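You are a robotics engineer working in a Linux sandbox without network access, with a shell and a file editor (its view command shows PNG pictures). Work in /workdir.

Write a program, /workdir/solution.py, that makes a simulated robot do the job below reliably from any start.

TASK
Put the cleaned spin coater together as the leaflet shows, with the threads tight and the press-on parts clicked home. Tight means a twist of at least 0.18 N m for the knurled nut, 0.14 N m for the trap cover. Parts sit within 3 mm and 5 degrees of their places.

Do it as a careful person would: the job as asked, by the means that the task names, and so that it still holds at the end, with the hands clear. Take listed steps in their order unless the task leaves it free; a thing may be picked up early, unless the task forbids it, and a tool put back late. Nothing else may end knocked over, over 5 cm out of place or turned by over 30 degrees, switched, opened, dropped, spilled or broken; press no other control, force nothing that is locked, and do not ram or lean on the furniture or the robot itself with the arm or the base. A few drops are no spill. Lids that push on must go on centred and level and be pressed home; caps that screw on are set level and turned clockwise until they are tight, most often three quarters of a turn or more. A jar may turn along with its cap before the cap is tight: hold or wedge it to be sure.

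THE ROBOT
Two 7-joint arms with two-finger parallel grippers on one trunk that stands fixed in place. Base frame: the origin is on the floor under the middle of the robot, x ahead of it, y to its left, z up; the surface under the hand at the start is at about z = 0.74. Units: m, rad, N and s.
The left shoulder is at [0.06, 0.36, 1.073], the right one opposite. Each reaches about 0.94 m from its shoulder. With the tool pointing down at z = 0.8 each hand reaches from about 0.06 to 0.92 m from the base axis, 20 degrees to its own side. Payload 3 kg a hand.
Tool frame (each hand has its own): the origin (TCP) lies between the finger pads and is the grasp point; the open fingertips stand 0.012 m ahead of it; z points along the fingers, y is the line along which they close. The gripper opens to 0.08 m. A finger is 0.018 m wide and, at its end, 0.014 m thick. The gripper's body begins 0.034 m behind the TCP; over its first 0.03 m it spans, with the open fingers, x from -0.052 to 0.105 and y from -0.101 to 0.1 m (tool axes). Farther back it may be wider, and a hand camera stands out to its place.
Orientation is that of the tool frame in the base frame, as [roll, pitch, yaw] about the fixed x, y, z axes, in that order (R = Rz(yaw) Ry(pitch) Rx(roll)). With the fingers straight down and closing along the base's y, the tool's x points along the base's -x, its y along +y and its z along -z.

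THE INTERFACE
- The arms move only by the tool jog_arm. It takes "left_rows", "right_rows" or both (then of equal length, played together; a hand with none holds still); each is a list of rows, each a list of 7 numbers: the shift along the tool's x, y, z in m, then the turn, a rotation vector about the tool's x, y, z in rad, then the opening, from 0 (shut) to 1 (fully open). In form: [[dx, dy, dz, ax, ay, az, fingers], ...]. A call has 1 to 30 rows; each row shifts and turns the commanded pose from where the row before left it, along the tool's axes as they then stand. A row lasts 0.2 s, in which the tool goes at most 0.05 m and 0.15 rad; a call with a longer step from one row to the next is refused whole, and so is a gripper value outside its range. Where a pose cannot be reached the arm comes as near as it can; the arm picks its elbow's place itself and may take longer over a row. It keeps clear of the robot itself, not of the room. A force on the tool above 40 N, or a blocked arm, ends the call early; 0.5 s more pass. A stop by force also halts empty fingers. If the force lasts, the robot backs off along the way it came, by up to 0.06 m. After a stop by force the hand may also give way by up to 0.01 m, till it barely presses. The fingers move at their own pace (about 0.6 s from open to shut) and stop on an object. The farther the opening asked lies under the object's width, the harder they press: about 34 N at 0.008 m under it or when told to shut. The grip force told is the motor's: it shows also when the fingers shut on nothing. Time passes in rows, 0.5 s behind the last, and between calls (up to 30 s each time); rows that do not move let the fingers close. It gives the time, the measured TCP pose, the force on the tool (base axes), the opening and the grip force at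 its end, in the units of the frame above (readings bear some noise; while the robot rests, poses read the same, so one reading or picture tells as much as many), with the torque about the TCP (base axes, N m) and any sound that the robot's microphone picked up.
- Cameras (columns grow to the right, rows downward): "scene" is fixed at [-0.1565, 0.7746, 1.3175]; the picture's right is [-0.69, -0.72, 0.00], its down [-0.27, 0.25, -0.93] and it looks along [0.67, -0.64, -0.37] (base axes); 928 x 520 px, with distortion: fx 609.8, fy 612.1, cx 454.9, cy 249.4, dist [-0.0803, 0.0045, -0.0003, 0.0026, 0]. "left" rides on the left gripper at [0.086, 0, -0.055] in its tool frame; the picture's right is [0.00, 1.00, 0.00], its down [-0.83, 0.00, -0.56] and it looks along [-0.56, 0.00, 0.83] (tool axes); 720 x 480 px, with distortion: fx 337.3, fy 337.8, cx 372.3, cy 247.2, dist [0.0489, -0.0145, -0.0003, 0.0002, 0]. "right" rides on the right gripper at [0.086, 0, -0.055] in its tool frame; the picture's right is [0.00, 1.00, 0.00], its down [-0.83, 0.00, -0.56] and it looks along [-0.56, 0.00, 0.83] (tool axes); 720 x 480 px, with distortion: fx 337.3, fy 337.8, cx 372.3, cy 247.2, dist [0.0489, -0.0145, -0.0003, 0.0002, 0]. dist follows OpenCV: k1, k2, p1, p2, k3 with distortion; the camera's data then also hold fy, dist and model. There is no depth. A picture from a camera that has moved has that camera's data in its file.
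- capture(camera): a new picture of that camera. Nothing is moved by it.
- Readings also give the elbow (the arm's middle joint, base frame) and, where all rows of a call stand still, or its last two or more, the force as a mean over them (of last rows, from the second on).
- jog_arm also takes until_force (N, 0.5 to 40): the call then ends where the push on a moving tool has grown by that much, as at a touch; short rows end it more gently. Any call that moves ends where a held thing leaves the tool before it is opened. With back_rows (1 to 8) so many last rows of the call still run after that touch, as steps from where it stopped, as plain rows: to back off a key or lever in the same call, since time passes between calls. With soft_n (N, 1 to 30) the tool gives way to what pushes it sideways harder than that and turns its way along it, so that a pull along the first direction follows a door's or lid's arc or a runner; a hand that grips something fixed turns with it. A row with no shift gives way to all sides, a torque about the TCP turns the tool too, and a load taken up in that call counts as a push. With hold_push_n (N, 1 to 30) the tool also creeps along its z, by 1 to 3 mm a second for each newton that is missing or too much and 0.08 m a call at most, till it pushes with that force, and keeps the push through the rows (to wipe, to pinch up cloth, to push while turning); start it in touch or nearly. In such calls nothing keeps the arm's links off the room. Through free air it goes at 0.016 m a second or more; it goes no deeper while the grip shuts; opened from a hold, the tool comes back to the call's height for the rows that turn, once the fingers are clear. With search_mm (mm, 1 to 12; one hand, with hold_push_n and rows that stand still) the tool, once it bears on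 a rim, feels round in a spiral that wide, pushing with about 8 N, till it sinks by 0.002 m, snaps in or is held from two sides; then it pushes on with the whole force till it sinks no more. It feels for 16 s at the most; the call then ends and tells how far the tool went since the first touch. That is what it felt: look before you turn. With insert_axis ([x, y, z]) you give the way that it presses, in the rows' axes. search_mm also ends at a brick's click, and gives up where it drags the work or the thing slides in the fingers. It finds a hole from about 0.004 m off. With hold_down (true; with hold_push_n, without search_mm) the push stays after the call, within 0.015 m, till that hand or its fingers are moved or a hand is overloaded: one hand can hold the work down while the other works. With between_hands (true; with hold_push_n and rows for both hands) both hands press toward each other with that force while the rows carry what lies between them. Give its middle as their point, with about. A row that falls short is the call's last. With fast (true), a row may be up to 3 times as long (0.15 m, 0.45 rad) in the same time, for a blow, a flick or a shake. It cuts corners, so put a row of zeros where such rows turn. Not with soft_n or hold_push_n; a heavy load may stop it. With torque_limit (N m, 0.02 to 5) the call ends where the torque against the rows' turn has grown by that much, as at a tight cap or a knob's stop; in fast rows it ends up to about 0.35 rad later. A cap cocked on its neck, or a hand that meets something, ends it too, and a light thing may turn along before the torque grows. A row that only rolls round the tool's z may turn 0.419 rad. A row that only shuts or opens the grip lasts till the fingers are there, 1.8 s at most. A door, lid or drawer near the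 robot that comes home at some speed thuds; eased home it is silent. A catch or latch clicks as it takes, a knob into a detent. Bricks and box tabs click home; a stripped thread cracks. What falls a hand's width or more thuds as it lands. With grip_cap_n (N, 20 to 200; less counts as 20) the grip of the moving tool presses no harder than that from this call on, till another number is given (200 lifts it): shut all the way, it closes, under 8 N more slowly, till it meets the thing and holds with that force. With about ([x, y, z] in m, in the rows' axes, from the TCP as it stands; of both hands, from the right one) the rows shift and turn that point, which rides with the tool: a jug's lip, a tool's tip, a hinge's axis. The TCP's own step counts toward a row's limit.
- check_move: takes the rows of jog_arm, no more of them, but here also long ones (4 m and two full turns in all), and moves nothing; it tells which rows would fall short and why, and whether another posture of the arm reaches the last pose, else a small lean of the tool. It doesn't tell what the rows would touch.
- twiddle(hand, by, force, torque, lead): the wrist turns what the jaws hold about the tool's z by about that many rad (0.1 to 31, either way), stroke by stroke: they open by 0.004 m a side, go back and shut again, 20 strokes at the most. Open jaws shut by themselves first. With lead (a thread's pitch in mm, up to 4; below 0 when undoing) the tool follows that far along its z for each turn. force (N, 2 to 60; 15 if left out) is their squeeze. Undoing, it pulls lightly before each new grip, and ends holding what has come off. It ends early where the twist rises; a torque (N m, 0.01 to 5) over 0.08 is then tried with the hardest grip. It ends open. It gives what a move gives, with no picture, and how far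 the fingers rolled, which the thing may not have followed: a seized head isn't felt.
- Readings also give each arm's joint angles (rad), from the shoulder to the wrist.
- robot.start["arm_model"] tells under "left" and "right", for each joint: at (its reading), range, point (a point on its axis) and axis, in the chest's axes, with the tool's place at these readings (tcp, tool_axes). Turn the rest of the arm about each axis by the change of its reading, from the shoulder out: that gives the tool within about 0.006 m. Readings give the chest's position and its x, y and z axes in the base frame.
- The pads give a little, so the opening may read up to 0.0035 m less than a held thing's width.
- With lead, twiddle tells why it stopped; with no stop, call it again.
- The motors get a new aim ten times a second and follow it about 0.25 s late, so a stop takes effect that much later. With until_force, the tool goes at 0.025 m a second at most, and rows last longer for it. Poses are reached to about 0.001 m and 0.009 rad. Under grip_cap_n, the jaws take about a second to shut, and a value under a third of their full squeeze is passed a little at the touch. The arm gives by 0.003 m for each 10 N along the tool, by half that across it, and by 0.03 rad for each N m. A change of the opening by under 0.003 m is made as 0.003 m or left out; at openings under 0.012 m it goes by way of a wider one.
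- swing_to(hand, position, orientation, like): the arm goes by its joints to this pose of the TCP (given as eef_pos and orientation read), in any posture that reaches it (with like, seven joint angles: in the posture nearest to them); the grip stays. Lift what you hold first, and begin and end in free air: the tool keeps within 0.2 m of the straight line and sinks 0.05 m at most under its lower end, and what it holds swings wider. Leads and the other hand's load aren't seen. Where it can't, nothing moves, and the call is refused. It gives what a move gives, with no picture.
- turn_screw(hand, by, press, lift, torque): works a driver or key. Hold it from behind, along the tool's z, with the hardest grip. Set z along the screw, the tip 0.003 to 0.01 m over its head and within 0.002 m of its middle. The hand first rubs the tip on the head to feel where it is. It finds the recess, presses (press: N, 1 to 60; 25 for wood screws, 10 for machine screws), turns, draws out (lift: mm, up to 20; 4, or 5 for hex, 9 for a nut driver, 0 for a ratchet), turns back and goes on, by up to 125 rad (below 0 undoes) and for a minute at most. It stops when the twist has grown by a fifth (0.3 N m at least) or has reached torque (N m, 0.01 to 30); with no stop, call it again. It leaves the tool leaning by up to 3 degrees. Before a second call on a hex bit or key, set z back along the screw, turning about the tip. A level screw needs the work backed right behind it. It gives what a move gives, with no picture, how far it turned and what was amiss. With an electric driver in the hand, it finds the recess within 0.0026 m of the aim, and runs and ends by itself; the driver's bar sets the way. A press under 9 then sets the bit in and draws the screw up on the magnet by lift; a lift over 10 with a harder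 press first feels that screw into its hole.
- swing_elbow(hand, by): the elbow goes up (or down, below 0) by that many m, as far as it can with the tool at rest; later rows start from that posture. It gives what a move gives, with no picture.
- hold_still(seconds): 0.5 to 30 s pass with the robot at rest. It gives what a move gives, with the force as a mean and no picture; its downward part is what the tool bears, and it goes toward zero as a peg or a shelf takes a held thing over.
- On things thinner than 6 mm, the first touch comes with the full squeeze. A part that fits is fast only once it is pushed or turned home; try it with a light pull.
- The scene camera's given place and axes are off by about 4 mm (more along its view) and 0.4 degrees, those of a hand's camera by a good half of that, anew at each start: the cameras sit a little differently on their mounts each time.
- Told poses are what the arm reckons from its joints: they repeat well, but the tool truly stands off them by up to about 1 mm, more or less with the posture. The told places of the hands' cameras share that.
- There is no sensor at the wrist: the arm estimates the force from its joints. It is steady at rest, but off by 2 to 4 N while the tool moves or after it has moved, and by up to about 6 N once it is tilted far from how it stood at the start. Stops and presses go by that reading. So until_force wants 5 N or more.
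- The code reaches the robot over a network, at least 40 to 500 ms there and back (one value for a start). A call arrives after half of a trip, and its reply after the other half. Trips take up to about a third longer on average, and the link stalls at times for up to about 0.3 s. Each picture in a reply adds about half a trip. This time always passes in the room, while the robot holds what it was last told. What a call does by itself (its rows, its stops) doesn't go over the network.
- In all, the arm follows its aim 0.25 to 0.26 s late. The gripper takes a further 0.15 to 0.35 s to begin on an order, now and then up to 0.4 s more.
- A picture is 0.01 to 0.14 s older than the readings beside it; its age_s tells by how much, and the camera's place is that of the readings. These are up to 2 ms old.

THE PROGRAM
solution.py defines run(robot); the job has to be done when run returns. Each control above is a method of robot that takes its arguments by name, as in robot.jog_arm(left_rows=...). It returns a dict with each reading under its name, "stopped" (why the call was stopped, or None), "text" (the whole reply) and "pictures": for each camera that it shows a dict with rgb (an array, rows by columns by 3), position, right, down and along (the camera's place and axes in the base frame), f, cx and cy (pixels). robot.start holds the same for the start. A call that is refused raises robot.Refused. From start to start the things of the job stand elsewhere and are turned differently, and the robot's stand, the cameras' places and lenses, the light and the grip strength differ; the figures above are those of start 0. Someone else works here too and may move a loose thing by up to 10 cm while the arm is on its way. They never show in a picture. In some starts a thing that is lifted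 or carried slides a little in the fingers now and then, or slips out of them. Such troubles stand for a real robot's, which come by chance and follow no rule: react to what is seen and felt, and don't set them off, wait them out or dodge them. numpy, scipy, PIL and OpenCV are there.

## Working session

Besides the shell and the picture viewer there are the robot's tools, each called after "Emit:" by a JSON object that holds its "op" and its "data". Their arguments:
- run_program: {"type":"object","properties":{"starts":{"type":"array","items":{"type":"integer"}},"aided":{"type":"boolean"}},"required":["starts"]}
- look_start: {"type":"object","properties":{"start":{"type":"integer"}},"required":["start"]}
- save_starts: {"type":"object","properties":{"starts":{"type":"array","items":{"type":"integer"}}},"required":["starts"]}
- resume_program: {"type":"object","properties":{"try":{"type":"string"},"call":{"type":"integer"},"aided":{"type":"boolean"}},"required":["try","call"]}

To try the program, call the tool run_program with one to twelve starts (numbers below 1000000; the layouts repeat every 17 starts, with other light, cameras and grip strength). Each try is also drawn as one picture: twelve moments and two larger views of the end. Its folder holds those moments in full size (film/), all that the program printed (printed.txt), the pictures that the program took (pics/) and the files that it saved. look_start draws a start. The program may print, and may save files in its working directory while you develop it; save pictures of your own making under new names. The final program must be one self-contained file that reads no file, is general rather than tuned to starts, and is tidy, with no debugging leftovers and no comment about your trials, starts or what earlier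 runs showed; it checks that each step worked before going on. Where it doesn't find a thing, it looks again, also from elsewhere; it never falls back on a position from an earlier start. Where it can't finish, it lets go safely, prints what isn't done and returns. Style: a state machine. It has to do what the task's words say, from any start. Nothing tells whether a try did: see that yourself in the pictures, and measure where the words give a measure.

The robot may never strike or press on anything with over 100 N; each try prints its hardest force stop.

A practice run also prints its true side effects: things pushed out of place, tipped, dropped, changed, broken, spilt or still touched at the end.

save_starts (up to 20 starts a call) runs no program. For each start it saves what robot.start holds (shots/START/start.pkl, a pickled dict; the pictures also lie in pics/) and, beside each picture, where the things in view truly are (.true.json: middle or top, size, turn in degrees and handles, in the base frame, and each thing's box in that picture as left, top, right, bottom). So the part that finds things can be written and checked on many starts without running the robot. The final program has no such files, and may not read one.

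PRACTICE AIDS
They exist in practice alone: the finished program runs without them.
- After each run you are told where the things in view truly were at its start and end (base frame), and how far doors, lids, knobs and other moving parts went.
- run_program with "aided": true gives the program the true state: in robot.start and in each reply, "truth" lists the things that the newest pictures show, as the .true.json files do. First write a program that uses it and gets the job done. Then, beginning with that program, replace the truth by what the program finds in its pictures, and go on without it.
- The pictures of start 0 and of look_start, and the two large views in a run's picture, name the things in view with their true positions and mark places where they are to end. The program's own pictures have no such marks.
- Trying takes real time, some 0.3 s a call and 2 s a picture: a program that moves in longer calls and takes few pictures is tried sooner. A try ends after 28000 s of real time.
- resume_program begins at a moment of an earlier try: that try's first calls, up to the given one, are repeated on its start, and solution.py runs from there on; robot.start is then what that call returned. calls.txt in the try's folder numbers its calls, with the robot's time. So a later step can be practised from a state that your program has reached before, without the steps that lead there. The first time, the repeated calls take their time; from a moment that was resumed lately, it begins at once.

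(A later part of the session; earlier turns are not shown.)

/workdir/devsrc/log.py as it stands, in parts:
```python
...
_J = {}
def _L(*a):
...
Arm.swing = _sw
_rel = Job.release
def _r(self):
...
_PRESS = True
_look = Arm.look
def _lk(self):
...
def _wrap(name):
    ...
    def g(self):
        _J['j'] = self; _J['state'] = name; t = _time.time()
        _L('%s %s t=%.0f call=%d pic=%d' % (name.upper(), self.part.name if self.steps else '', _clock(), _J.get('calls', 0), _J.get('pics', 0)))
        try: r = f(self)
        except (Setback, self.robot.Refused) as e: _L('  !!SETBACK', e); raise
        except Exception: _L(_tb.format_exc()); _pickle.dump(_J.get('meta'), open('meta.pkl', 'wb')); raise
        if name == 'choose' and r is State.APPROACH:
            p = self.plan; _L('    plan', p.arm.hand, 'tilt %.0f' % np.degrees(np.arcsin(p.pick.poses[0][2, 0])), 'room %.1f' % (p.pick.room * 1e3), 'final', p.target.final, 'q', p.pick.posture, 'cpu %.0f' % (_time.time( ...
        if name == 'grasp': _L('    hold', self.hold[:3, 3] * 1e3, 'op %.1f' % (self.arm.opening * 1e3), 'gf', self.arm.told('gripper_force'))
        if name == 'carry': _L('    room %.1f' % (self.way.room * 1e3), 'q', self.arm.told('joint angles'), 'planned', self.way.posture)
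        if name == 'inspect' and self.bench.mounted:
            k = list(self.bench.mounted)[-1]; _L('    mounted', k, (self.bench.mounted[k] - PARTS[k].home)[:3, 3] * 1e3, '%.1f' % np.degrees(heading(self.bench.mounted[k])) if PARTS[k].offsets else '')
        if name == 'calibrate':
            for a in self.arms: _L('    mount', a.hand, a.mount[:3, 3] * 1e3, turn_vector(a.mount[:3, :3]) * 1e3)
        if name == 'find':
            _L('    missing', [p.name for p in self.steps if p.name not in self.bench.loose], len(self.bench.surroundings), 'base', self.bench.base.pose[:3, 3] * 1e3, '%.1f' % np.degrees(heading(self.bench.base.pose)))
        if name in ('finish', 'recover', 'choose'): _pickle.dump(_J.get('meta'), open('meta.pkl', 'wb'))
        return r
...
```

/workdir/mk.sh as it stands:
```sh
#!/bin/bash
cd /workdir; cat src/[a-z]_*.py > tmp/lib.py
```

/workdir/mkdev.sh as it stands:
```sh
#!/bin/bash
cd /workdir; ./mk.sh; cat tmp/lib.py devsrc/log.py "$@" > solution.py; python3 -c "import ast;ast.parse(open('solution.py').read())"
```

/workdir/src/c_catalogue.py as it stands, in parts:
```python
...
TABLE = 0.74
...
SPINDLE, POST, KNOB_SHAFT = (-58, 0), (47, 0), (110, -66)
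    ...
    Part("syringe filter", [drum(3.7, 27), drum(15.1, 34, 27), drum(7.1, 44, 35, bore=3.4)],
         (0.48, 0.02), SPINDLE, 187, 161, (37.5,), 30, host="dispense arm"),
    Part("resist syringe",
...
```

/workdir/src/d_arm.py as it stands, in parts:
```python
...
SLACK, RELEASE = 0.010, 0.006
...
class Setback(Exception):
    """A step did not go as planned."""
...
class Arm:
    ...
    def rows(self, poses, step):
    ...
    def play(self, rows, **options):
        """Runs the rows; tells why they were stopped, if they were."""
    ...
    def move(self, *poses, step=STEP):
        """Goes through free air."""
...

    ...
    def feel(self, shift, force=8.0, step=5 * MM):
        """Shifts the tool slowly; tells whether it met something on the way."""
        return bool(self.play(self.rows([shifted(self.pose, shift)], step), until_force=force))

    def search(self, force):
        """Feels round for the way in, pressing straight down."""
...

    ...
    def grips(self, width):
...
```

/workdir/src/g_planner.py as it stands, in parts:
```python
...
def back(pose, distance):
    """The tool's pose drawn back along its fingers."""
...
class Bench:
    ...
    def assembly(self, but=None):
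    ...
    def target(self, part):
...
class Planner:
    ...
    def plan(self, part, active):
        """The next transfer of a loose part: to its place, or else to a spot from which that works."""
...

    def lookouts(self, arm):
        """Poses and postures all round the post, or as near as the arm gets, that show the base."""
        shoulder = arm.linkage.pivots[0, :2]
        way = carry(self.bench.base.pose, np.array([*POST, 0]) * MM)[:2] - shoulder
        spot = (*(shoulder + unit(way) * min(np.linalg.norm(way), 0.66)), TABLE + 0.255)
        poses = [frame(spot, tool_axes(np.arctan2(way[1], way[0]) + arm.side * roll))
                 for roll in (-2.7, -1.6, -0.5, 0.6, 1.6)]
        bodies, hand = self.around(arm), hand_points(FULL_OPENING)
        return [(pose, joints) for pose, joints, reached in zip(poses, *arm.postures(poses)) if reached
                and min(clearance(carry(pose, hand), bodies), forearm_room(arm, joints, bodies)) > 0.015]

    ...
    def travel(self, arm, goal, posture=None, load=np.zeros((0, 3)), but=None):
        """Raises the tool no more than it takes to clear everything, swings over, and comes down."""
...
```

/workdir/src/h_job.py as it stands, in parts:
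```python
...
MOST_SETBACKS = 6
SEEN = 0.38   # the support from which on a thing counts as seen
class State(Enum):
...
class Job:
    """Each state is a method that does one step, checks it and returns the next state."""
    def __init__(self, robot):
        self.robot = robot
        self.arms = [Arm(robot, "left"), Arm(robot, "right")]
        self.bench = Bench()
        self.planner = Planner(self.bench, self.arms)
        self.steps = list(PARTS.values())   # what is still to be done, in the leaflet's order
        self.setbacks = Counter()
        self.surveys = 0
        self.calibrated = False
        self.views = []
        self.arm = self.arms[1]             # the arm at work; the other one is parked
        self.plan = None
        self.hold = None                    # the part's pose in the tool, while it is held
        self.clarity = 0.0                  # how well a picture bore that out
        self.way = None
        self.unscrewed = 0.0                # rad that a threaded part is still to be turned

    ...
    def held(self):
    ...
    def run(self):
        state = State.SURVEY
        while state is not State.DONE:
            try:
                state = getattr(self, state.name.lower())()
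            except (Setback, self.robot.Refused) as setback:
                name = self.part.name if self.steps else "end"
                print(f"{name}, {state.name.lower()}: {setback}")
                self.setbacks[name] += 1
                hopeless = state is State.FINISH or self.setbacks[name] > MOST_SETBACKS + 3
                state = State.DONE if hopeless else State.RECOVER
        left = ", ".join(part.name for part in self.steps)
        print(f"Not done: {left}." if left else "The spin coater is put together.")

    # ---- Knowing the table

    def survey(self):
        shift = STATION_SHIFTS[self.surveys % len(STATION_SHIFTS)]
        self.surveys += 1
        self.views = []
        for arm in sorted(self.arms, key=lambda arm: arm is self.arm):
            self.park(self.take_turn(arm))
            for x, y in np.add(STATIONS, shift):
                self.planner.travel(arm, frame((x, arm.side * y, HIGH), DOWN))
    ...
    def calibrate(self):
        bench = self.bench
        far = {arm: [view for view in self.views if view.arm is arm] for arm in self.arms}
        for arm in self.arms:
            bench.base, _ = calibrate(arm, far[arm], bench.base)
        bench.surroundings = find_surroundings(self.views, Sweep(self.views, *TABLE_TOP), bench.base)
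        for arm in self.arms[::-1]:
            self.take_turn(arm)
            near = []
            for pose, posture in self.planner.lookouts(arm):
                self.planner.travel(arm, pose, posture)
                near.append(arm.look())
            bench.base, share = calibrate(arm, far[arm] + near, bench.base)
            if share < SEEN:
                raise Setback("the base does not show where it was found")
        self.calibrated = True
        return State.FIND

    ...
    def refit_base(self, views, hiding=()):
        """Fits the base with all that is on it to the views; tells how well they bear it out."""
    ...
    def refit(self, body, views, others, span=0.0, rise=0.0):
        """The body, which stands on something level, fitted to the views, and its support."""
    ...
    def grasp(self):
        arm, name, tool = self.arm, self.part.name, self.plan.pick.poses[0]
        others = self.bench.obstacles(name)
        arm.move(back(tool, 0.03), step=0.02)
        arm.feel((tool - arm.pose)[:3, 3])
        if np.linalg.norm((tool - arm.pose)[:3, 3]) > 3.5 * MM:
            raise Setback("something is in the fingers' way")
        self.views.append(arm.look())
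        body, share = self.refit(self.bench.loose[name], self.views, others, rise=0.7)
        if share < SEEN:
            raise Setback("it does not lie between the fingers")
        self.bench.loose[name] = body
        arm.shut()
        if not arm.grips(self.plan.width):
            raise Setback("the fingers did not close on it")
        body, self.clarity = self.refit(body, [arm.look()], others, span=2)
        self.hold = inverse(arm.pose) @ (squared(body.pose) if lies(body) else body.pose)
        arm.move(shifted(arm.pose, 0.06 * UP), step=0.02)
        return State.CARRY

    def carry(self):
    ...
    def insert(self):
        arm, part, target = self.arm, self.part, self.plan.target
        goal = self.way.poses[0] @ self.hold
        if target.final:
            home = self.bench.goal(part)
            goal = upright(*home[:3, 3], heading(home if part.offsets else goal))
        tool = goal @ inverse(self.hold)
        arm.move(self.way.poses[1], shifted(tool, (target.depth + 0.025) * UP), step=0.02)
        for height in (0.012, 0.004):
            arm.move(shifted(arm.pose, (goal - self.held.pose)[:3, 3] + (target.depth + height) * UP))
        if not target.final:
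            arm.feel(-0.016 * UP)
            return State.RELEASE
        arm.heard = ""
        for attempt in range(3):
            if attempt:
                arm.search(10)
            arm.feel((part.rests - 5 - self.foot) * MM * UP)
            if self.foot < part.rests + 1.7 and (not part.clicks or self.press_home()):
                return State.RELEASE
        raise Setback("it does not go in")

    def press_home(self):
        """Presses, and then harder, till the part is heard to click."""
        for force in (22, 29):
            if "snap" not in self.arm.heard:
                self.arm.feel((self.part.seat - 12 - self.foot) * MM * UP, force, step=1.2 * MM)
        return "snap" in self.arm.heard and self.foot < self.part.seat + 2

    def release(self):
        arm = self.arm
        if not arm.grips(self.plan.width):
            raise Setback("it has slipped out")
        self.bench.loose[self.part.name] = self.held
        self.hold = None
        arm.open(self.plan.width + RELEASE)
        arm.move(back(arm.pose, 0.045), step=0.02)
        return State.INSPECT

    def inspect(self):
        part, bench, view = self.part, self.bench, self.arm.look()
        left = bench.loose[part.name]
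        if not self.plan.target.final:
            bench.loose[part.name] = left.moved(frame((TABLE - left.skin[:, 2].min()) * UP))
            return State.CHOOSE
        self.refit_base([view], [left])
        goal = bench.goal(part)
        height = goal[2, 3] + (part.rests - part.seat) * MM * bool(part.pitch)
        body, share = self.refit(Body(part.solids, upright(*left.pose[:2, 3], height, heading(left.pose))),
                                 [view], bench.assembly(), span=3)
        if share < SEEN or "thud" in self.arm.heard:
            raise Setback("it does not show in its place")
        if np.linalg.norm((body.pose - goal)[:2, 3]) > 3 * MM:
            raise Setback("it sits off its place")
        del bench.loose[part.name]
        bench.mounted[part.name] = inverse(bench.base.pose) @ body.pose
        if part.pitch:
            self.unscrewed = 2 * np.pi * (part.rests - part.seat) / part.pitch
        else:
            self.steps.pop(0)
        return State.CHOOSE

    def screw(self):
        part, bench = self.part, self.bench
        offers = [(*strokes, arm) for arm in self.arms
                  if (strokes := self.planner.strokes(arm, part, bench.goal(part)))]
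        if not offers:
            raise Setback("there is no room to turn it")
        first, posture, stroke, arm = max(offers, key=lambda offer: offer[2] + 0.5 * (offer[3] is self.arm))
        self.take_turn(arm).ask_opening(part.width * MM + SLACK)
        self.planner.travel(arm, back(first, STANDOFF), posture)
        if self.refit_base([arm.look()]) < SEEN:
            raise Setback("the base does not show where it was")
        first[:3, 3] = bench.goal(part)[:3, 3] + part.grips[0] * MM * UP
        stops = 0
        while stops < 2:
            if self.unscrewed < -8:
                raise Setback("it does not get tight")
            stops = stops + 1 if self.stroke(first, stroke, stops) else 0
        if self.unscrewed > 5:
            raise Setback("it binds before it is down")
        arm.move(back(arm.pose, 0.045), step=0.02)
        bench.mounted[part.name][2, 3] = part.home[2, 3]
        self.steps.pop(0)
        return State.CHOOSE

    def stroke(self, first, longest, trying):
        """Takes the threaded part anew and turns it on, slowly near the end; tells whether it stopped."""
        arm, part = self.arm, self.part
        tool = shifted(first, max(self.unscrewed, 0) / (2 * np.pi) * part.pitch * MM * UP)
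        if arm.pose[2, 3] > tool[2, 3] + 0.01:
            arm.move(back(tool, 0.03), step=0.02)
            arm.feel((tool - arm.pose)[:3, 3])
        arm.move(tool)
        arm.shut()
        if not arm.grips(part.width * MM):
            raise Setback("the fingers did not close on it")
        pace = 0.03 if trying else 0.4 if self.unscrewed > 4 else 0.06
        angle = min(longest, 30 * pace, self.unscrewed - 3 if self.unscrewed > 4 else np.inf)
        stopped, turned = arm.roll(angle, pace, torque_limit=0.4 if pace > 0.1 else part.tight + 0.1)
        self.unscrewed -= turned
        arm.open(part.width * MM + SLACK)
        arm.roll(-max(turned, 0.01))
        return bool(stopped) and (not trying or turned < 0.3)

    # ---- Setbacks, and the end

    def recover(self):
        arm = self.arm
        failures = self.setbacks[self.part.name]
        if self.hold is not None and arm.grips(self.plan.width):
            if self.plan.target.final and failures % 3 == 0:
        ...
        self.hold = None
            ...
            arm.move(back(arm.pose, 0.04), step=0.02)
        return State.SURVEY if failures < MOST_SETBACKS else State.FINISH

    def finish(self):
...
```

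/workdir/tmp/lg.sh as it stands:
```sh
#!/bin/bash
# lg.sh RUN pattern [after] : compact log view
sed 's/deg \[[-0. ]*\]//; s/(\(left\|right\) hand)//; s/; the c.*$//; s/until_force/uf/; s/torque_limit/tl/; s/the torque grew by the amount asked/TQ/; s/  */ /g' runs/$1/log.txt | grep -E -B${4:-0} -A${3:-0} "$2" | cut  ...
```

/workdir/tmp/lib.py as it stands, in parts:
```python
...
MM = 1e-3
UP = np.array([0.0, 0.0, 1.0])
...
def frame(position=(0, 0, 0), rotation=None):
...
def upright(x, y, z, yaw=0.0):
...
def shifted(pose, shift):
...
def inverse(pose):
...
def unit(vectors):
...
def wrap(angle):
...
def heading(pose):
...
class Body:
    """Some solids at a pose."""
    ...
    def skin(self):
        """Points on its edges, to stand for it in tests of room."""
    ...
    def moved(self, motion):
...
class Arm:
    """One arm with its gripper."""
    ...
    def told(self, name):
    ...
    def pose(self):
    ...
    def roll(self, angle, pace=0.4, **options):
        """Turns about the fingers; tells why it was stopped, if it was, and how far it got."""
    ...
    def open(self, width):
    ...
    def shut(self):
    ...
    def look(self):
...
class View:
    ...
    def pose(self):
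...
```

```bash
cd /workdir && W=130 tmp/lg.sh 015_start13 'CHOOSE small chuck' 1 14 | cut -c1-120; grep -n "SCREW\|plan " runs/015_start13/log.txt | head -30 | cut -c1-100 | tail -22 | head -5; sed -n '505,530p' runs/015_start13/calls.txt | cut -c1-160; ls runs/015_start13 runs/013_start9; cat shots/13/pics/000_left.true.json | head -c 900
```

```text
 play {'tl': 0.4} 2 F [-4.8 1.6 0.9] Mz -0.02 op 36.4 7.0
 play {'tl': 0.4} 2 F [-1.7 4.7 1.5] Mz -0.04 op 36.0 6.4
 play {'tl': 0.4} 2 F [-1.6 5.5 1.9] Mz -0.06 op 36.0 5.7
 play {'tl': 0.4} 2 F [-3.5 5.7 -0.2] Mz -0.04 op 36.0 5.1
 play {'tl': 0.4} 2 F [-0.7 2.9 1.4] Mz 0.00 op 36.0 4.4
 play {'tl': 0.24000000000000002} 11 F [-1.9 3.8 1.2] Mz -0.01 op 36.0 3.8
 play {'tl': 0.24000000000000002} 11 F [-0.9 -0.5 -0.7] Mz 0.02 op 35.7 row 11 : TQ
 play {'tl': 0.24000000000000002} 22 F [-1.5 3.5 0. ] Mz 0.15 op 35.7 2.5
 play {'tl': 0.24000000000000002} 11 F [-0.9 6.8 2.5] Mz -0.07 op 35.7 1.8
 play {'tl': 0.24000000000000002} 11 F [-0.3 0.8 0.5] Mz -0.02 op 35.7 row 4 : TQ
 play {'tl': 0.24000000000000002} 22 F [-0.2 0.7 0.7] Mz 0.23 op 35.7 row 11 : TQ
 play {'tl': 0.24000000000000002} 11 F [-1.7 3.6 -0.4] Mz 0.24 op 36.0 0.6
 play {'tl': 0.24000000000000002} 11 F [-0.8 -0.5 1.4] Mz -0.12 op 36.0 row 6 : TQ
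 play {'tl': 0.24000000000000002} 22 F [-1.2 -0.2 0.9] Mz 0.00 op 35.4 row 3 : TQ
CHOOSE small chuck t=771 call=516 pic=84
 plan right tilt 25 room 7.0 final True q [-0.2 0.4 0. 2.3 0. 1. 0. ] cpu 1
12:    plan left tilt 0 room 7.0 final True q [ 0.5  0.2  0.   2.5 -0.   0.4 -0.3] cpu 1
33:    plan right tilt 0 room 7.0 final True q [-0.2  0.4  0.   2.3  0.   0.5 -0.9] cpu 0
54:    plan right tilt 0 room 7.0 final True q [ 0.3  0.6  0.   1.9  0.   0.6 -0.4] cpu 0
75:    plan right tilt 15 room 7.0 final True q [ 0.5  1.  -0.1  1.2 -0.1  0.7 -2.4] cpu 0
97:    plan left tilt 0 room 7.0 final True q [ 0.4  0.8 -0.   1.5  0.   0.9 -0.3] cpu 0
505 756.0 s jog_arm
506 757.1 s jog_arm
507 759.1 s jog_arm
508 761.6 s jog_arm
509 762.9 s jog_arm
510 763.7 s jog_arm
511 764.8 s jog_arm
512 766.0 s jog_arm
513 767.2 s jog_arm
514 768.4 s jog_arm
515 769.3 s jog_arm
516 770.8 s jog_arm
517 773.7 s jog_arm
518 777.5 s swing_to
519 778.6 s jog_arm
520 779.8 s jog_arm
521 782.3 s swing_to
522 783.9 s jog_arm
523 784.0 s capture
524 785.5 s jog_arm
525 787.3 s jog_arm
526 787.5 s capture
527 788.7 s jog_arm
528 788.9 s capture
529 790.7 s jog_arm
530 792.9 s jog_arm
runs/013_start9:
calls.txt
film
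film.png
pics
printed.txt
solution.py

runs/015_start13:
calls.txt
film
film.png
log.txt
meta.pkl
pics
printed.txt
solution.py
{"time_s": 0.0, "things": [{"name": "coater base", "centre": [0.424, -0.096, 0.842], "size": [0.28, 0.18, 0.204], "yaw": -177.0, "tilt": 0, "foot_top_z": [0.74, 0.943], "box": [77, -4, 338, 254]}, {"name": "catch bowl", "centre": [0.449, 0.126, 0.761], "size": [0.13, 0.13, 0.042], "yaw": -108.0, "tilt": 0, "foot_top_z": [0.74, 0.782], "box": [384, 82, 505, 208]}, {"name": "spindle guard", "centre": [0.572, -0.464, 0.746], "size": [0.052, 0.052, 0.012], "yaw": 157.0, "tilt": 0, "foot_top_z": [0.74, 0.752], "box": [-1, 216, 22, 250]}, {"name": "fragment adapter", "centre": [0.805, -0.023, 0.745], "size": [0.058, 0.058, 0.01], "yaw": -14.0, "tilt": 0, "foot_top_z": [0.74, 0.75], "box": [316, 331, 350, 357]}, {"name": "splash ring", "centre": [0.765, 0.14, 0.759], "size": [0.134, 0.134, 0.039], "yaw": -118.0, "tilt": 0, "foot_top_z": [0.74, 0.779], "box": [388, 300, 467, 363]}, {"name": "coa
```

```bash
cd /workdir && ./mk.sh && cat > tmp/exp1.py <<'EOF'

def run(robot):
    arms=[Arm(robot,'left'),Arm(robot,'right')]
    arm=min(arms,key=lambda a:a.pose[2,3]); arm.asked=.047
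    def truth():
        arm.look(); tr=arm.reading.get('truth'); tr=tr['things'] if isinstance(tr,dict) else tr
        t=[x for x in tr if x['name']=='trap cover']
        return (t[0]['yaw'],t[0]['foot_top_z'][0]) if t else None
    print('start',truth())
    for s in range(4):
        arm.shut(); h=heading(arm.pose); print('shut',truth(),'Mz %.2f'%arm.told('torque')[2],arm.told('gripper_force'))
        for k in range(6):
            st,t=arm.roll(.1,.05)
            print(' %.0f'%np.degrees(wrap(heading(arm.pose)-h)),truth(),'Mz %.2f'%arm.told('torque')[2],arm.heard,st or '')
        arm.open(.047); print('open',truth(),'Mz %.2f'%arm.told('torque')[2]); arm.roll(-.6)
        if 'crack' in arm.heard: break
EOF
cat tmp/lib.py tmp/exp1.py > solution.py
```

```text
(no output)
```

Emit:
{"op": "resume_program", "data": {"try": "015_start13", "call": 515, "aided": true}}

```text
start 13: the program ran to its end; ended at 822 s after 69 calls; force stops 0; side effects: none; picture: runs/016_start13/film.png
truly, at the start (base frame, m): coater base middle [0.424, -0.096, 0.842], turned -177.0 degrees; catch bowl middle [0.449, 0.126, 0.761], turned -108.0 degrees; spindle guard middle [0.572, -0.464, 0.746], turned 157.0 degrees; fragment adapter middle [0.805, -0.023, 0.745], turned -14.0 degrees; splash ring middle [0.765, 0.14, 0.759], turned -118.0 degrees; coater lid middle [0.421, 0.314, 0.753], turned -30.0 degrees; post sleeve middle [0.583, -0.538, 0.769], turned 85.0 degrees; dispense arm middle [0.667, 0.414, 0.748], turned -65.0 degrees; syringe filter middle [0.73, -0.012, 0.762], turned 66.0 degrees; bronze element middle [0.651, -0.337, 0.752], turned 163.0 degrees; waste jar middle [0.759, -0.545, 0.765], turned 45.0 degrees; medium chuck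 middle [0.506, -0.341, 0.751], turned 119.0 degrees; small chuck middle [0.466, -0.424, 0.751], turned 173.0 degrees; large chuck middle [0.662, -0.2, 0.751], turned -111.0 degrees; knurled nut middle [0.41, -0.429, 0.748], turned -112.0 degrees; resist syringe middle [0.571, -0.59, 0.751], turned -13.0 degrees
truly, at the end (base frame, m): coater base middle [0.424, -0.096, 0.842], turned -177.0 degrees; catch bowl middle [0.482, -0.094, 0.824], turned -125.0 degrees; post sleeve middle [0.583, -0.538, 0.769], turned 85.0 degrees; dispense arm middle [0.667, 0.414, 0.748], turned -65.0 degrees; syringe filter middle [0.73, -0.012, 0.762], turned 66.0 degrees; waste jar middle [0.313, -0.089, 0.828], turned 57.0 degrees; medium chuck middle [0.506, -0.341, 0.751], turned 119.0 degrees; small chuck middle [0.466, -0.424, 0.751], turned 173.0 degrees; knurled nut middle [0.41, -0.429, 0.748], turned -112.0 degrees; resist syringe middle [0.571, -0.59, 0.751], turned -13.0 degrees; syringe head middle [0.373, -0.257, 0.751], turned 27.0 degrees; trap cover middle [0.317, -0.159, 0.824], turned -52.0 degrees; vent cap middle [0.313, -0.089, 0.853], turned 10.0 degrees; speed knob middle [0.311, -0.036, 0.814], turned 113.0 degrees
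start None
shut None Mz 0.12 40.3
 -5 None Mz 0.56  
 -11 None Mz 0.54  
 -16 None Mz 0.56  
 -22 None Mz 0.33  
 -28 None Mz 0.31  
 -34 None Mz 0.24  
open None Mz 0.07
shut None Mz -0.07 39.5
 -4 None Mz 0.64  
 -10 None Mz 0.55  
 -16 None Mz 0.52  
 -22 None Mz 0.45  
 -28 None Mz 0.34  
 -34 None Mz 0.24  
open None Mz 0.11
shut None Mz 0.11 39.7
 -5 None Mz 0.74  
 -10 None Mz 0.63  
 -17 None Mz 0.45  
 -22 None Mz 0.32  
 -28 None Mz 0.23  
 -34 None Mz 0.21  
open None Mz 0.03
shut None Mz -0.02 40.1
 -5 None Mz 0.50  
 -11 None Mz 0.50  
 -17 None Mz 0.45  
 -22 None Mz 0.52  
 -28 None Mz 0.23  
 -34 None Mz 0.12  
open None Mz 0.06
```

```bash
cd /workdir
python3 - <<'EOF'
import re
def sub(path, old, new):
    s=open(path).read(); assert s.count(old)==1,(path,old,s.count(old)); open(path,'w').write(s.replace(old,new))
sub('src/d_arm.py','''        return bool(self.play(self.rows([shifted(self.pose, shift)], step), until_force=force))
''','''        goal = shifted(self.pose, shift)
        met = bool(self.play(self.rows([goal], step), until_force=force))
        short = (inverse(self.pose) @ goal)[:3, 3]
        if not met and np.linalg.norm(short) > 1.2 * MM:
            self.play([(*-short, 0, 0, 0)])
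            return True
        return met
''')
sub('src/c_catalogue.py','SPINDLE, 187, 161, (37.5,)','SPINDLE, 187, 160, (37.5,)')
sub('src/g_planner.py','''    def lookouts(self, arm):
        """Poses and postures all round the post, or as near as the arm gets, that show the base."""
        shoulder = arm.linkage.pivots[0, :2]
        way = carry(self.bench.base.pose, np.array([*POST, 0]) * MM)[:2] - shoulder
        spot = (*(shoulder + unit(way) * min(np.linalg.norm(way), 0.66)), TABLE + 0.255)
''','''    def lookouts(self, arm, point):
        """Poses and postures at the point, or as near as the arm gets, that look down all round."""
        shoulder = arm.linkage.pivots[0, :2]
        way = point[:2] - shoulder
        spot = (*(shoulder + unit(way) * min(np.linalg.norm(way), 0.66)), point[2])
''')
sub('src/h_job.py','self.planner.lookouts(arm):','self.planner.lookouts(arm, carry(bench.base.pose, np.array([*POST, 255]) * MM)):')
s=open('src/h_job.py').read()
a=s.index('        arm.heard = ""\n        for attempt'); b=s.index('    def press_home')
s=s[:a]+'''        arm.heard = ""
        for attempt in range(4):
            if attempt > (self.foot < part.mouth - 15):
                arm.search(10)
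            arm.feel((part.rests - 7 - self.foot) * MM * UP, 14 if attempt else 8)
            if self.foot < part.rests + 1.7 and (not part.clicks or self.press_home()):
                aside = (self.bench.base.pose @ part.home - self.held.pose)[:3, 3] * (1, 1, 0)
                if part.host and np.linalg.norm(aside) > 1.2 * MM:
                    arm.feel(aside, step=MM)
                return State.RELEASE
        raise Setback("it does not go in")

'''+s[b:]
a=s.index('    def inspect(self)'); b=s.index('    def screw(self)')
s=s[:a]+'''    def inspect(self):
        arm, part, bench = self.arm, self.part, self.bench
        left = bench.loose[part.name]
        if not self.plan.target.final:
            bench.loose[part.name] = left.moved(frame((TABLE - left.skin[:, 2].min()) * UP))
            return State.CHOOSE
        height = TABLE + (part.rests if part.pitch else part.seat) * MM
        left, views = Body(part.solids, upright(*left.pose[:2, 3], height, heading(left.pose))), []
        for lookout in [None, *self.planner.lookouts(arm, left.centre + 0.11 * UP)[:3]]:
            if lookout:
                self.planner.travel(arm, *lookout)
            views.append(arm.look())
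            self.refit_base(views, [left])
            body, share = self.refit(left, views[-2:], bench.assembly(), span=5 if lookout else 3)
            off = np.linalg.norm((body.pose - bench.base.pose @ part.home)[:2, 3])
            if share > SEEN and off < 3 * MM:
                break
        if share < SEEN:
            raise Setback("it does not show in its place")
        if off > 3 * MM and not part.clicks and self.setbacks[part.name] < 2:
            self.note("it sits off its place")
            bench.loose[part.name] = body
            return State.CHOOSE
        del bench.loose[part.name]
        bench.mounted[part.name] = inverse(bench.base.pose) @ body.pose
        if part.pitch:
            self.unscrewed = 2 * np.pi * (part.rests - part.seat) / part.pitch
        else:
            self.steps.pop(0)
        return State.CHOOSE

'''+s[b:]
a=s.index('        stops = 0\n'); b=s.index('        if self.unscrewed > 5:')
s=s[:a]+'''        while True:
            if self.unscrewed < -8:
                raise Setback("it does not get tight")
            angle, pace = ((self.unscrewed - 2, 0.4) if self.unscrewed > 3
                           else (np.clip(self.unscrewed + 0.4, 0.5, 1.8), 0.06))
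            stopped, _ = self.stroke(first, min(angle, longest), pace, torque_limit=0.4)
            if (stopped or self.unscrewed < 0) and self.stroke(first, 0.1, 0.05)[1] > part.tight + 0.05:
                break
'''+s[b:]
s=s.replace('first, posture, stroke, arm = max','first, posture, longest, arm = max')
a=s.index('    def stroke(self'); b=s.index('    # ---- Setbacks, and')
s=s[:a]+'''    def stroke(self, first, angle, pace, **options):
        """Takes the threaded part anew and turns it on; tells whether it stopped, and the twist it bore."""
        arm, part = self.arm, self.part
        tool = shifted(first, max(self.unscrewed, 0) / (2 * np.pi) * part.pitch * MM * UP)
        if arm.pose[2, 3] > tool[2, 3] + 0.01:
            arm.move(back(tool, 0.03), step=0.02)
            arm.feel((tool - arm.pose)[:3, 3])
        arm.move(tool)
        arm.shut()
        if not arm.grips(part.width * MM):
            raise Setback("the fingers did not close on it")
        stopped, turned = arm.roll(angle, pace, **options)
        self.unscrewed -= turned
        gripping = arm.told("torque")[2]
        arm.open(part.width * MM + SLACK)
        twist = gripping - arm.told("torque")[2]
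        arm.roll(-max(turned, 0.01))
        return bool(stopped), twist

'''+s[b:]
s=s.replace('''                name = self.part.name if self.steps else "end"
                print(f"{name}, {state.name.lower()}: {setback}")
                self.setbacks[name] += 1
                hopeless = state is State.FINISH or self.setbacks[name] > MOST_SETBACKS + 3
''','''                hopeless = self.note(setback) > MOST_SETBACKS + 3 or state is State.FINISH
                self.failed = state
''')
s=s.replace('''    # ---- Knowing the table
''','''    def note(self, setback):
        """Reports a setback; tells how many the present step has had."""
        name = self.part.name if self.steps else "end"
        print(f"{name}: {setback}")
        self.setbacks[name] += 1
        return self.setbacks[name]

    # ---- Knowing the table
''')
s=s.replace('''        self.surveys = 0
''','''        self.failed = None                  # the state in which the last setback came
        self.surveys = 0
''')
s=s.replace('''        return State.SURVEY if failures < MOST_SETBACKS else State.FINISH
''','''        if failures >= MOST_SETBACKS:
            return State.FINISH
        return State.INSPECT if self.failed is State.RELEASE else State.SURVEY
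''')
s=s.replace('''        if not arm.grips(self.plan.width):
            raise Setback("it has slipped out")
        self.bench.loose[self.part.name] = self.held
''','''        self.bench.loose[self.part.name] = self.held
''')
open('src/h_job.py','w').write(s)
s=open('devsrc/log.py').read()
a=s.index('_rel = Job.release'); b=s.index('_look = Arm.look')
s=s[:a]+'''_st = Job.stroke
def _s2(self, first, angle, pace, **o):
    r = _st(self, first, angle, pace, **o)
    if pace < .1: _L('    stroke %.2f' % angle, r[0], 'twist %.2f left %.2f' % (r[1], self.unscrewed))
    return r
Job.stroke = _s2
_nt = Job.note
def _n2(self, s):
    _L('  !!NOTE', self.part.name if self.steps else '', _J['state'], s); return _nt(self, s)
Job.note = _n2
'''+s[b:]
s=s.replace("except (Setback, self.robot.Refused) as e: _L('  !!SETBACK', e); raise","except (Setback, self.robot.Refused) as e: raise")
open('devsrc/log.py','w').write(s)
EOF
./mkdev.sh && cat tmp/p1.py | head -40; ls tmp/*.pkl
```

```text
from dev import *
import sys
class R: pass
def setup(n):
    r=R(); r.start=pickle.load(open(f'shots/{n}/start.pkl','rb')); arms=[Arm(r,'right'),Arm(r,'left')]
    Bp,O,F=pickle.load(open('tmp/layouts.pkl','rb'))[n]
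    b=Bench(Body(HOUSING+FIXTURES,Bp),[Body({'L':LEAFLET,'S':STAND,'B':LINER_BOX}[k],p) for k,p in O],{k:Body(PARTS[k].solids,p) for k,p in F.items()})
    if n==4: b.loose['syringe filter'].pose[2,3]+=.004
    return b,arms,Planner(b,arms)
if __name__=='__main__':
  for n in (map(int,sys.argv[1:]) if sys.argv[1:] else sorted(pickle.load(open('tmp/layouts.pkl','rb')))):
    b,arms,pl=setup(n); act=None; out=[]; t=time.time()
    for k,part in PARTS.items():
        while k in b.loose:
            g=b.goal(part); t1=time.time(); p=pl.plan(part,act); s=k.split()[-1][:4]+k[0]*('chuck' in k); t1=time.time()-t1
            if p is None: out.append(s+':NONE'+'<%.0fs>'%t1)
            else:
                act=p.arm; tool=p.pick.poses[0]; pose=b.loose[k].pose; pose=squared(pose) if lies(b.loose[k]) else pose
                hold=inverse(tool)@pose; w=pl.placing(act,part,hold,p.width,p.target); tl=round(np.degrees(np.arcsin(tool[2,0])))
                x='%s%s'%(act.hand[0].upper(),('%+d'%tl if tl else '')+('w' if p.width<.005 else ''))
                if min(p.pick.room,w.room if w else 0)<.0069: x+='(%.0f,%.0f)'%(p.pick.room*1e3,w.room*1e3 if w else -1)
                if part.pitch: x+=str([round(float(q[2]),1) if q else 0 for q in (pl.strokes(a,part,g) for a in arms)])
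                if 'resist' in k and w: x+='u%d'%np.degrees(np.arctan2(w.poses[0][2,0],-w.poses[0][2,2]))
                if t1>5: x+='<%.0fs>'%t1
                if len(x)>1: out.append(s+':'+x)
                if not p.target.final:
                    b.loose[k]=Body(part.solids,w.poses[0]@hold); out.append(s+'->%s'%b.loose[k].centre[:2]); continue
            del b.loose[k]
        b.mounted[k]=part.home
    print(n,'%.0fs'%(time.time()-t),' '.join(out),flush=True)
tmp/f2.pkl
tmp/layouts.pkl
```

```bash
cd /workdir && python3 - <<'EOF'
def sub(path, old, new):
    s=open(path).read(); assert s.count(old)==1,(path,old,s.count(old)); open(path,'w').write(s.replace(old,new))
sub('src/h_job.py','''            if self.foot < part.rests + 1.7 and''','''            if not arm.grips(self.plan.width):
                raise Setback("it has slipped out")
            if self.foot < part.rests + 1.7 and''')
EOF
./mkdev.sh
```

```text
(no output)
```

Emit:
{"op": "run_program", "data": {"starts": [34,36,39,41], "aided": true}}

```text
start 34: the program ran to its end; ended at 1085 s after 743 calls; force stops 0; side effects: none; picture: runs/017_start34/film.png
truly, at the start (base frame, m): coater base middle [0.66, 0.009, 0.842], turned -87.0 degrees; catch bowl middle [0.722, 0.237, 0.761], turned 0.0 degrees; spindle guard middle [0.68, -0.286, 0.746], turned -167.0 degrees; fragment adapter middle [0.366, -0.317, 0.745], turned 141.0 degrees; splash ring middle [0.818, 0.443, 0.759], turned 104.0 degrees; coater lid middle [0.553, 0.436, 0.753], turned -6.0 degrees; post sleeve middle [0.504, -0.436, 0.769], turned 83.0 degrees; dispense arm middle [0.856, 0.097, 0.748], turned 138.0 degrees; syringe filter middle [0.796, -0.191, 0.762], turned 36.0 degrees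; bronze element middle [0.793, -0.421, 0.752], turned -33.0 degrees; waste jar middle [0.67, -0.194, 0.765], turned -28.0 degrees; medium chuck middle [0.804, -0.064, 0.751], turned 144.0 degrees; small chuck middle [0.746, -0.56, 0.751], turned 58.0 degrees; large chuck middle [0.599, -0.303, 0.751], turned 81.0 degrees; knurled nut middle [0.647, -0.498, 0.748], turned 7.0 degrees; resist syringe middle [0.482, -0.171, 0.751], turned -161.0 degrees
truly, at the end (base frame, m): coater base middle [0.66, 0.009, 0.842], turned -87.0 degrees; catch bowl middle [0.657, 0.066, 0.824], turned 73.0 degrees; splash ring middle [0.658, 0.066, 0.857], turned 96.0 degrees; coater lid middle [0.657, 0.066, 0.884], turned -45.0 degrees; post sleeve middle [0.504, -0.436, 0.769], turned 83.0 degrees; dispense arm middle [0.856, 0.097, 0.748], turned 138.0 degrees; syringe filter middle [0.796, -0.191, 0.762], turned 36.0 degrees; waste jar middle [0.653, -0.101, 0.828], turned -36.0 degrees; medium chuck middle [0.804, -0.064, 0.751], turned 144.0 degrees; small chuck middle [0.602, -0.041, 0.814], turned -78.0 degrees; knurled nut middle [0.647, -0.498, 0.748], turned 7.0 degrees; resist syringe middle [0.482, -0.171, 0.751], turned -161.0 degrees; syringe head middle [0.6, -0.232, 0.751], turned -119.0 degrees; trap cover middle [0.723, -0.098, 0.824], turned -82.0 degrees; vent cap middle [0.653, -0.101, 0.853], turned 24.0 degrees; speed knob middle [0.599, -0.104, 0.814], turned 172.0 degrees
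medium chuck: there is no way to take it
medium chuck: there is no way to take it
medium chuck: there is no way to take it
medium chuck: there is no way to take it
medium chuck: there is no way to take it
medium chuck: there is no way to take it
Not done: medium chuck, post sleeve, dispense arm, knurled nut, syringe filter, resist syringe, syringe head.

start 36: the program ran to its end; ended at 948 s after 649 calls; force stops 0; side effects: none; picture: runs/017_start36/film.png
truly, at the start (base frame, m): coater base middle [0.597, 0.159, 0.842], turned -94.0 degrees; catch bowl middle [0.577, 0.428, 0.761], turned -126.0 degrees; spindle guard middle [0.445, -0.064, 0.746], turned 63.0 degrees; fragment adapter middle [0.391, 0.161, 0.745], turned 59.0 degrees; splash ring middle [0.855, 0.271, 0.759], turned 45.0 degrees; coater lid middle [0.528, 0.63, 0.753], turned 158.0 degrees; post sleeve middle [0.655, -0.23, 0.769], turned -13.0 degrees; dispense arm middle [0.718, 0.528, 0.748], turned 105.0 degrees; syringe filter middle [0.672, -0.066, 0.762], turned -59.0 degrees; bronze element middle [0.729, 0.009, 0.752], turned -117.0 degrees; waste jar middle [0.648, -0.133, 0.765], turned -30.0 degrees; medium chuck middle [0.682, -0.412, 0.751], turned -172.0 degrees; small chuck middle [0.462, -0.307, 0.751], turned 51.0 degrees; large chuck middle [0.373, -0.246, 0.751], turned -125.0 degrees; knurled nut middle [0.512, -0.117, 0.748], turned -74.0 degrees; resist syringe middle [0.528, -0.204, 0.751], turned -18.0 degrees
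truly, at the end (base frame, m): coater base middle [0.597, 0.159, 0.842], turned -94.0 degrees; catch bowl middle [0.601, 0.217, 0.824], turned -90.0 degrees; splash ring middle [0.601, 0.218, 0.857], turned 37.0 degrees; coater lid middle [0.6, 0.218, 0.884], turned 102.0 degrees; post sleeve middle [0.655, -0.23, 0.769], turned -13.0 degrees; dispense arm middle [0.718, 0.528, 0.748], turned 105.0 degrees; syringe filter middle [0.672, -0.066, 0.762], turned -59.0 degrees; waste jar middle [0.577, 0.051, 0.828], turned -15.0 degrees; medium chuck middle [0.732, -0.439, 0.751], turned -58.0 degrees; small chuck middle [0.533, 0.117, 0.814], turned -118.0 degrees; knurled nut middle [0.512, -0.117, 0.748], turned -74.0 degrees; resist syringe middle [0.528, -0.204, 0.751], turned -18.0 degrees; syringe head middle [0.429, 0.013, 0.751], turned 63.0 degrees; trap cover middle [0.647, 0.045, 0.824], turned 156.0 degrees; vent cap middle [0.577, 0.051, 0.853], turned -113.0 degrees; speed knob middle [0.523, 0.054, 0.814], turned -179.0 degrees
small chuck: the fingers did not close on it
medium chuck: stopped in row 5 (right hand): the held thing left the tool; the commanded pose is now the measured one
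medium chuck: it is not where it was seen
medium chuck: it is not where it was seen
medium chuck: the arm fell short
medium chuck: the arm fell short
medium chuck: the arm fell short
medium chuck: the arm fell short
medium chuck: the arm fell short
medium chuck: the arm fell short
medium chuck: the arm fell short
Not done: medium chuck, post sleeve, dispense arm, knurled nut, syringe filter, resist syringe, syringe head.

start 39: the program ran to its end; ended at 1630 s after 1180 calls; force stops 0; side effects: none; picture: runs/017_start39/film.png
truly, at the start (base frame, m): coater base middle [0.538, 0.104, 0.842], turned 175.0 degrees; catch bowl middle [0.46, 0.333, 0.761], turned -50.0 degrees; spindle guard middle [0.52, -0.047, 0.746], turned -166.0 degrees; fragment adapter middle [0.331, -0.109, 0.745], turned -146.0 degrees; splash ring middle [0.84, 0.296, 0.759], turned 159.0 degrees; coater lid middle [0.405, 0.522, 0.753], turned -112.0 degrees; post sleeve middle [0.776, -0.333, 0.769], turned -151.0 degrees; dispense arm middle [0.671, 0.321, 0.748], turned 61.0 degrees; syringe filter middle [0.574, -0.285, 0.762], turned 9.0 degrees; bronze element middle [0.791, -0.263, 0.752], turned 150.0 degrees; waste jar middle [0.693, -0.208, 0.765], turned -99.0 degrees; medium chuck middle [0.624, -0.204, 0.751], turned 168.0 degrees; small chuck middle [0.485, -0.181, 0.751], turned 172.0 degrees; large chuck middle [0.554, -0.182, 0.751], turned 101.0 degrees; knurled nut middle [0.477, -0.409, 0.748], turned 167.0 degrees; resist syringe middle [0.562, -0.358, 0.751], turned 16.0 degrees
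truly, at the end (base frame, m): coater base middle [0.538, 0.104, 0.842], turned 175.0 degrees; catch bowl middle [0.595, 0.099, 0.824], turned -73.0 degrees; splash ring middle [0.595, 0.1, 0.857], turned 135.0 degrees; coater lid middle [0.595, 0.101, 0.884], turned -166.0 degrees; post sleeve middle [0.776, -0.333, 0.769], turned -151.0 degrees; dispense arm middle [0.671, 0.321, 0.748], turned 61.0 degrees; syringe filter middle [0.574, -0.285, 0.762], turned 9.0 degrees; waste jar middle [0.429, 0.125, 0.828], turned -24.0 degrees; medium chuck middle [0.624, -0.204, 0.751], turned 168.0 degrees; small chuck middle [0.485, -0.181, 0.751], turned 172.0 degrees; knurled nut middle [0.477, -0.409, 0.748], turned 167.0 degrees; resist syringe middle [0.562, -0.358, 0.751], turned 16.0 degrees; syringe head middle [0.631, -0.103, 0.751], turned 45.0 degrees; trap cover middle [0.423, 0.056, 0.824], turned -121.0 degrees; vent cap middle [0.429, 0.125, 0.853], turned 163.0 degrees; speed knob middle [0.434, 0.179, 0.814], turned 87.0 degrees
catch bowl: stopped in row 5 (left hand): the held thing left the tool; the commanded pose is now the measured one
spindle guard: it is not where it was seen
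trap cover: it does not get tight
trap cover: it does not get tight
trap cover: it does not get tight
trap cover: it does not get tight
trap cover: it does not get tight
trap cover: it does not get tight
Not done: trap cover, small chuck, medium chuck, post sleeve, dispense arm, knurled nut, syringe filter, resist syringe, syringe head.

start 41: the program ran to its end; ended at 1628 s after 1090 calls; force stops 1, the hardest at 40 N; side effects: none; picture: runs/017_start41/film.png
truly, at the start (base frame, m): coater base middle [0.436, 0.096, 0.842], turned -174.0 degrees; catch bowl middle [0.518, 0.363, 0.761], turned 95.0 degrees; spindle guard middle [0.504, -0.283, 0.746], turned -87.0 degrees; fragment adapter middle [0.767, -0.141, 0.745], turned -9.0 degrees; splash ring middle [0.711, 0.196, 0.759], turned -158.0 degrees; coater lid middle [0.714, 0.423, 0.753], turned -15.0 degrees; post sleeve middle [0.434, -0.398, 0.769], turned 28.0 degrees; dispense arm middle [0.371, 0.366, 0.748], turned 86.0 degrees; syringe filter middle [0.685, -0.429, 0.762], turned 100.0 degrees; bronze element middle [0.331, -0.111, 0.752], turned -19.0 degrees; waste jar middle [0.381, -0.3, 0.765], turned -88.0 degrees; medium chuck middle [0.47, -0.185, 0.751], turned 12.0 degrees; small chuck middle [0.821, -0.43, 0.751], turned 118.0 degrees; large chuck middle [0.615, -0.361, 0.751], turned -69.0 degrees; knurled nut middle [0.684, -0.364, 0.748], turned 114.0 degrees; resist syringe middle [0.557, -0.065, 0.751], turned -25.0 degrees
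truly, at the end (base frame, m): coater base middle [0.436, 0.096, 0.842], turned -174.0 degrees; catch bowl middle [0.493, 0.102, 0.824], turned 61.0 degrees; splash ring middle [0.492, 0.102, 0.857], turned 177.0 degrees; coater lid middle [0.493, 0.102, 0.884], turned -49.0 degrees; post sleeve middle [0.389, 0.091, 0.882], turned 82.0 degrees; dispense arm middle [0.441, 0.094, 0.919], turned -176.0 degrees; syringe filter middle [0.685, -0.429, 0.762], turned 100.0 degrees; waste jar middle [0.325, 0.097, 0.828], turned -32.0 degrees; medium chuck middle [0.395, 0.029, 0.814], turned -51.0 degrees; small chuck middle [0.383, 0.151, 0.814], turned -36.0 degrees; knurled nut middle [0.389, 0.091, 0.935], turned 144.0 degrees; resist syringe middle [0.557, -0.065, 0.751], turned -25.0 degrees; syringe head middle [0.617, -0.131, 0.751], turned 29.0 degrees; trap cover middle [0.332, 0.027, 0.824], turned 132.0 degrees; vent cap middle [0.325, 0.097, 0.853], turned -85.0 degrees; speed knob middle [0.32, 0.151, 0.814], turned -154.0 degrees
knurled nut: it does not get tight
knurled nut: it does not get tight
knurled nut: it does not get tight
knurled nut: it does not get tight
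knurled nut: it does not get tight
knurled nut: it does not get tight
Not done: knurled nut, syringe filter, resist syringe, syringe head.
```

```bash
cd /workdir; for s in 34 36 39 41; do echo == $s; grep -n "stroke" runs/017_start$s/log.txt | sed 's/stroke//; s/twist//; s/left//; s/  */ /g; s/False/-/; s/True/T/' | cut -d: -f2 | head -26 | tr '\n' '|'; echo; done; W=170 tmp/lg.sh 017_start36 'NOTE medium' 3 5 | head -60
```

```text
== 34
 1.80 - 0.20 0.20| 0.60 T -0.02 0.04| 0.10 - 0.73 -0.04|
== 36
 1.80 - 0.20 0.19| 0.59 - 0.24 -0.38| 0.10 - 0.75 -0.45|
== 39
 1.80 - 0.17 0.20| 0.60 T -0.08 -0.02| 0.10 - 0.09 -0.11| 0.50 T -0.15 -0.30| 0.10 - 0.04 -0.39| 0.50 T -0.16 -0.54| 0.10 - 0.17 -0.64| 0.50 T -0.19 -0.83| 0.10 - 0.10 -0.93| 0.50 T -0.15 -1.11| 0.10 - 0.09 -1.20| 0.50 T -0.11 -1.40| 0.10 - 0.01 -1.50| 0.50 T -0.24 -1.68| 0.10 - 0.03 -1.78| 0.50 T -0.16 -1.95| 0.10 - 0.13 -2.04| 0.50 T -0.16 -2.22| 0.10 - 0.07 -2.31| 0.50 T -0.17 -2.49| 0.10 - 0.12 -2.60| 0.50 T -0.18 -2.72| 0.10 - 0.13 -2.82| 0.50 T -0.15 -2.99| 0.10 - 0.14 -3.09| 0.50 T -0.13 -3.30|
== 41
 1.80 - 0.17 0.20| 0.60 T -0.18 0.06| 0.10 - 0.11 -0.05| 0.50 T -0.06 -0.29| 0.10 - 0.16 -0.39| 0.50 T -0.11 -0.63| 0.10 - 0.19 -0.72| 0.50 T -0.15 -0.95| 0.10 - 0.21 -1.04| 1.80 - 0.12 0.20| 0.60 - 0.22 -0.39| 0.10 - 0.04 -0.48| 0.50 T -0.13 -0.73| 0.10 - 0.05 -0.82| 0.50 T -0.15 -1.10| 0.10 - 0.06 -1.21| 0.50 T 0.06 -1.51| 0.10 - 0.10 -1.61| 0.50 T -0.01 -1.92| 0.10 - 0.10 -2.01| 0.50 T 0.02 -2.36| 0.10 - 0.12 -2.45| 0.50 T -0.09 -2.76| 0.10 - 0.11 -2.86| 0.50 T -0.08 -3.18| 0.10 - 0.11 -3.27|
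GRASP medium chuck t=750 call=502 pic=111
 play {'uf': 8.0} 7 F [ 0.1 -1. -0.9] Mz 0.20 op 41.8 
 fit refit d [ 0.1 -0. -0.3] sup 0.79 n 659
 fit refit d [ 0. -0.4 0. ] sup 0.78 n 275
 play {} 5 foot 59.9 off [ 25.7 -520.5] F [ 2.9 -2. -2.2] Mz 0.03 op 0.0 row 5 : the held thing left the tool
 !!NOTE medium chuck grasp stopped in row 5 : the held thing left the tool
RECOVER medium chuck t=758 call=509 pic=113
SURVEY medium chuck t=760 call=511 pic=113
 fit refit_base d [0.5 0.2 0.1] deg [ 0. 0. -0.1] sup 0.64 n 13531
--
 missing [] 3 base [597.5 159.8 740.1] -94.2
CHOOSE medium chuck t=824 call=573 pic=131
 plan right tilt 15 room 7.0 final True q [-0.8 1. -0. 1.1 -0. 1.3 -0.1] cpu 1
APPROACH medium chuck t=824 call=573 pic=131
 fit refit d [ 1.6 -5.2 0. ] sup 0.37 n 323
 !!NOTE medium chuck approach it is not where it was seen
RECOVER medium chuck t=849 call=576 pic=132
SURVEY medium chuck t=851 call=577 pic=132
 fit refit_base d [-0.1 -0. 0.1] sup 0.65 n 14722
--
 missing [] 3 base [597.5 159.8 740.1] -94.2
CHOOSE medium chuck t=916 call=639 pic=150
 plan right tilt 15 room 7.0 final True q [-0.8 1.3 -0. 0.6 -0.1 1.5 -0.4] cpu 1
APPROACH medium chuck t=916 call=639 pic=150
 fit refit d [ 0. -8.3 0. ] sup 0.37 n 323
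 !!NOTE medium chuck approach it is not where it was seen
RECOVER medium chuck t=942 call=642 pic=151
 MOVE ERR 26.0 mm 6 mrad move [-0.7 1.3 -0.1 0.5 -0. 1.6 -0.4] clock: 942.7 left_eef_pos: [0.3399, 0.5798, 1.0792] left_orientation: [3.142, 0.0, -3.141] left_ft_force: [
 !!NOTE medium chuck recover the arm fell short
RECOVER medium chuck t=943 call=643 pic=151
 MOVE ERR 31.9 mm 3 mrad move [-0.7 1.3 -0.1 0.5 -0. 1.6 -0.4] clock: 943.5 left_eef_pos: [0.34, 0.5796, 1.0793] left_orientation: [3.142, 0.0, -3.141] left_ft_force: [-0
 !!NOTE medium chuck recover the arm fell short
RECOVER medium chuck t=944 call=644 pic=151
 MOVE ERR 33.8 mm 0 mrad move [-0.7 1.3 -0.1 0.5 -0. 1.6 -0.4] clock: 944.3 left_eef_pos: [0.34, 0.5797, 1.0792] left_orientation: [3.142, 0.0, -3.141] left_ft_force: [-0
 !!NOTE medium chuck recover the arm fell short
RECOVER medium chuck t=944 call=645 pic=151
 MOVE ERR 33.3 mm 0 mrad move [-0.7 1.3 -0.1 0.6 -0. 1.6 -0.4] clock: 945.2 left_eef_pos: [0.34, 0.5797, 1.0792] left_orientation: [3.142, 0.0, -3.141] left_ft_force: [0.
 !!NOTE medium chuck recover the arm fell short
RECOVER medium chuck t=945 call=646 pic=151
 MOVE ERR 32.3 mm 2 mrad move [-0.7 1.3 -0.1 0.4 -0. 1.6 -0.4] clock: 946.0 left_eef_pos: [0.3401, 0.5796, 1.0792] left_orientation: [3.142, 0.0, -3.141] left_ft_force: [
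 !!NOTE medium chuck recover the arm fell short
RECOVER medium chuck t=946 call=647 pic=151
 MOVE ERR 34.0 mm 2 mrad move [-0.7 1.3 -0.1 0.5 -0. 1.6 -0.4] clock: 946.9 left_eef_pos: [0.3399, 0.5798, 1.0792] left_orientation: [3.142, 0.0, -3.141] left_ft_force: [
 !!NOTE medium chuck recover the arm fell short
RECOVER medium chuck t=947 call=648 pic=151
 MOVE ERR 33.9 mm 8 mrad move [-0.7 1.3 -0.1 0.4 -0. 1.7 -0.4] clock: 947.6 left_eef_pos: [0.3401, 0.5797, 1.0792] left_orientation: [3.142, 0.0, -3.141] left_ft_force: [
 !!NOTE medium chuck recover the arm fell short
```

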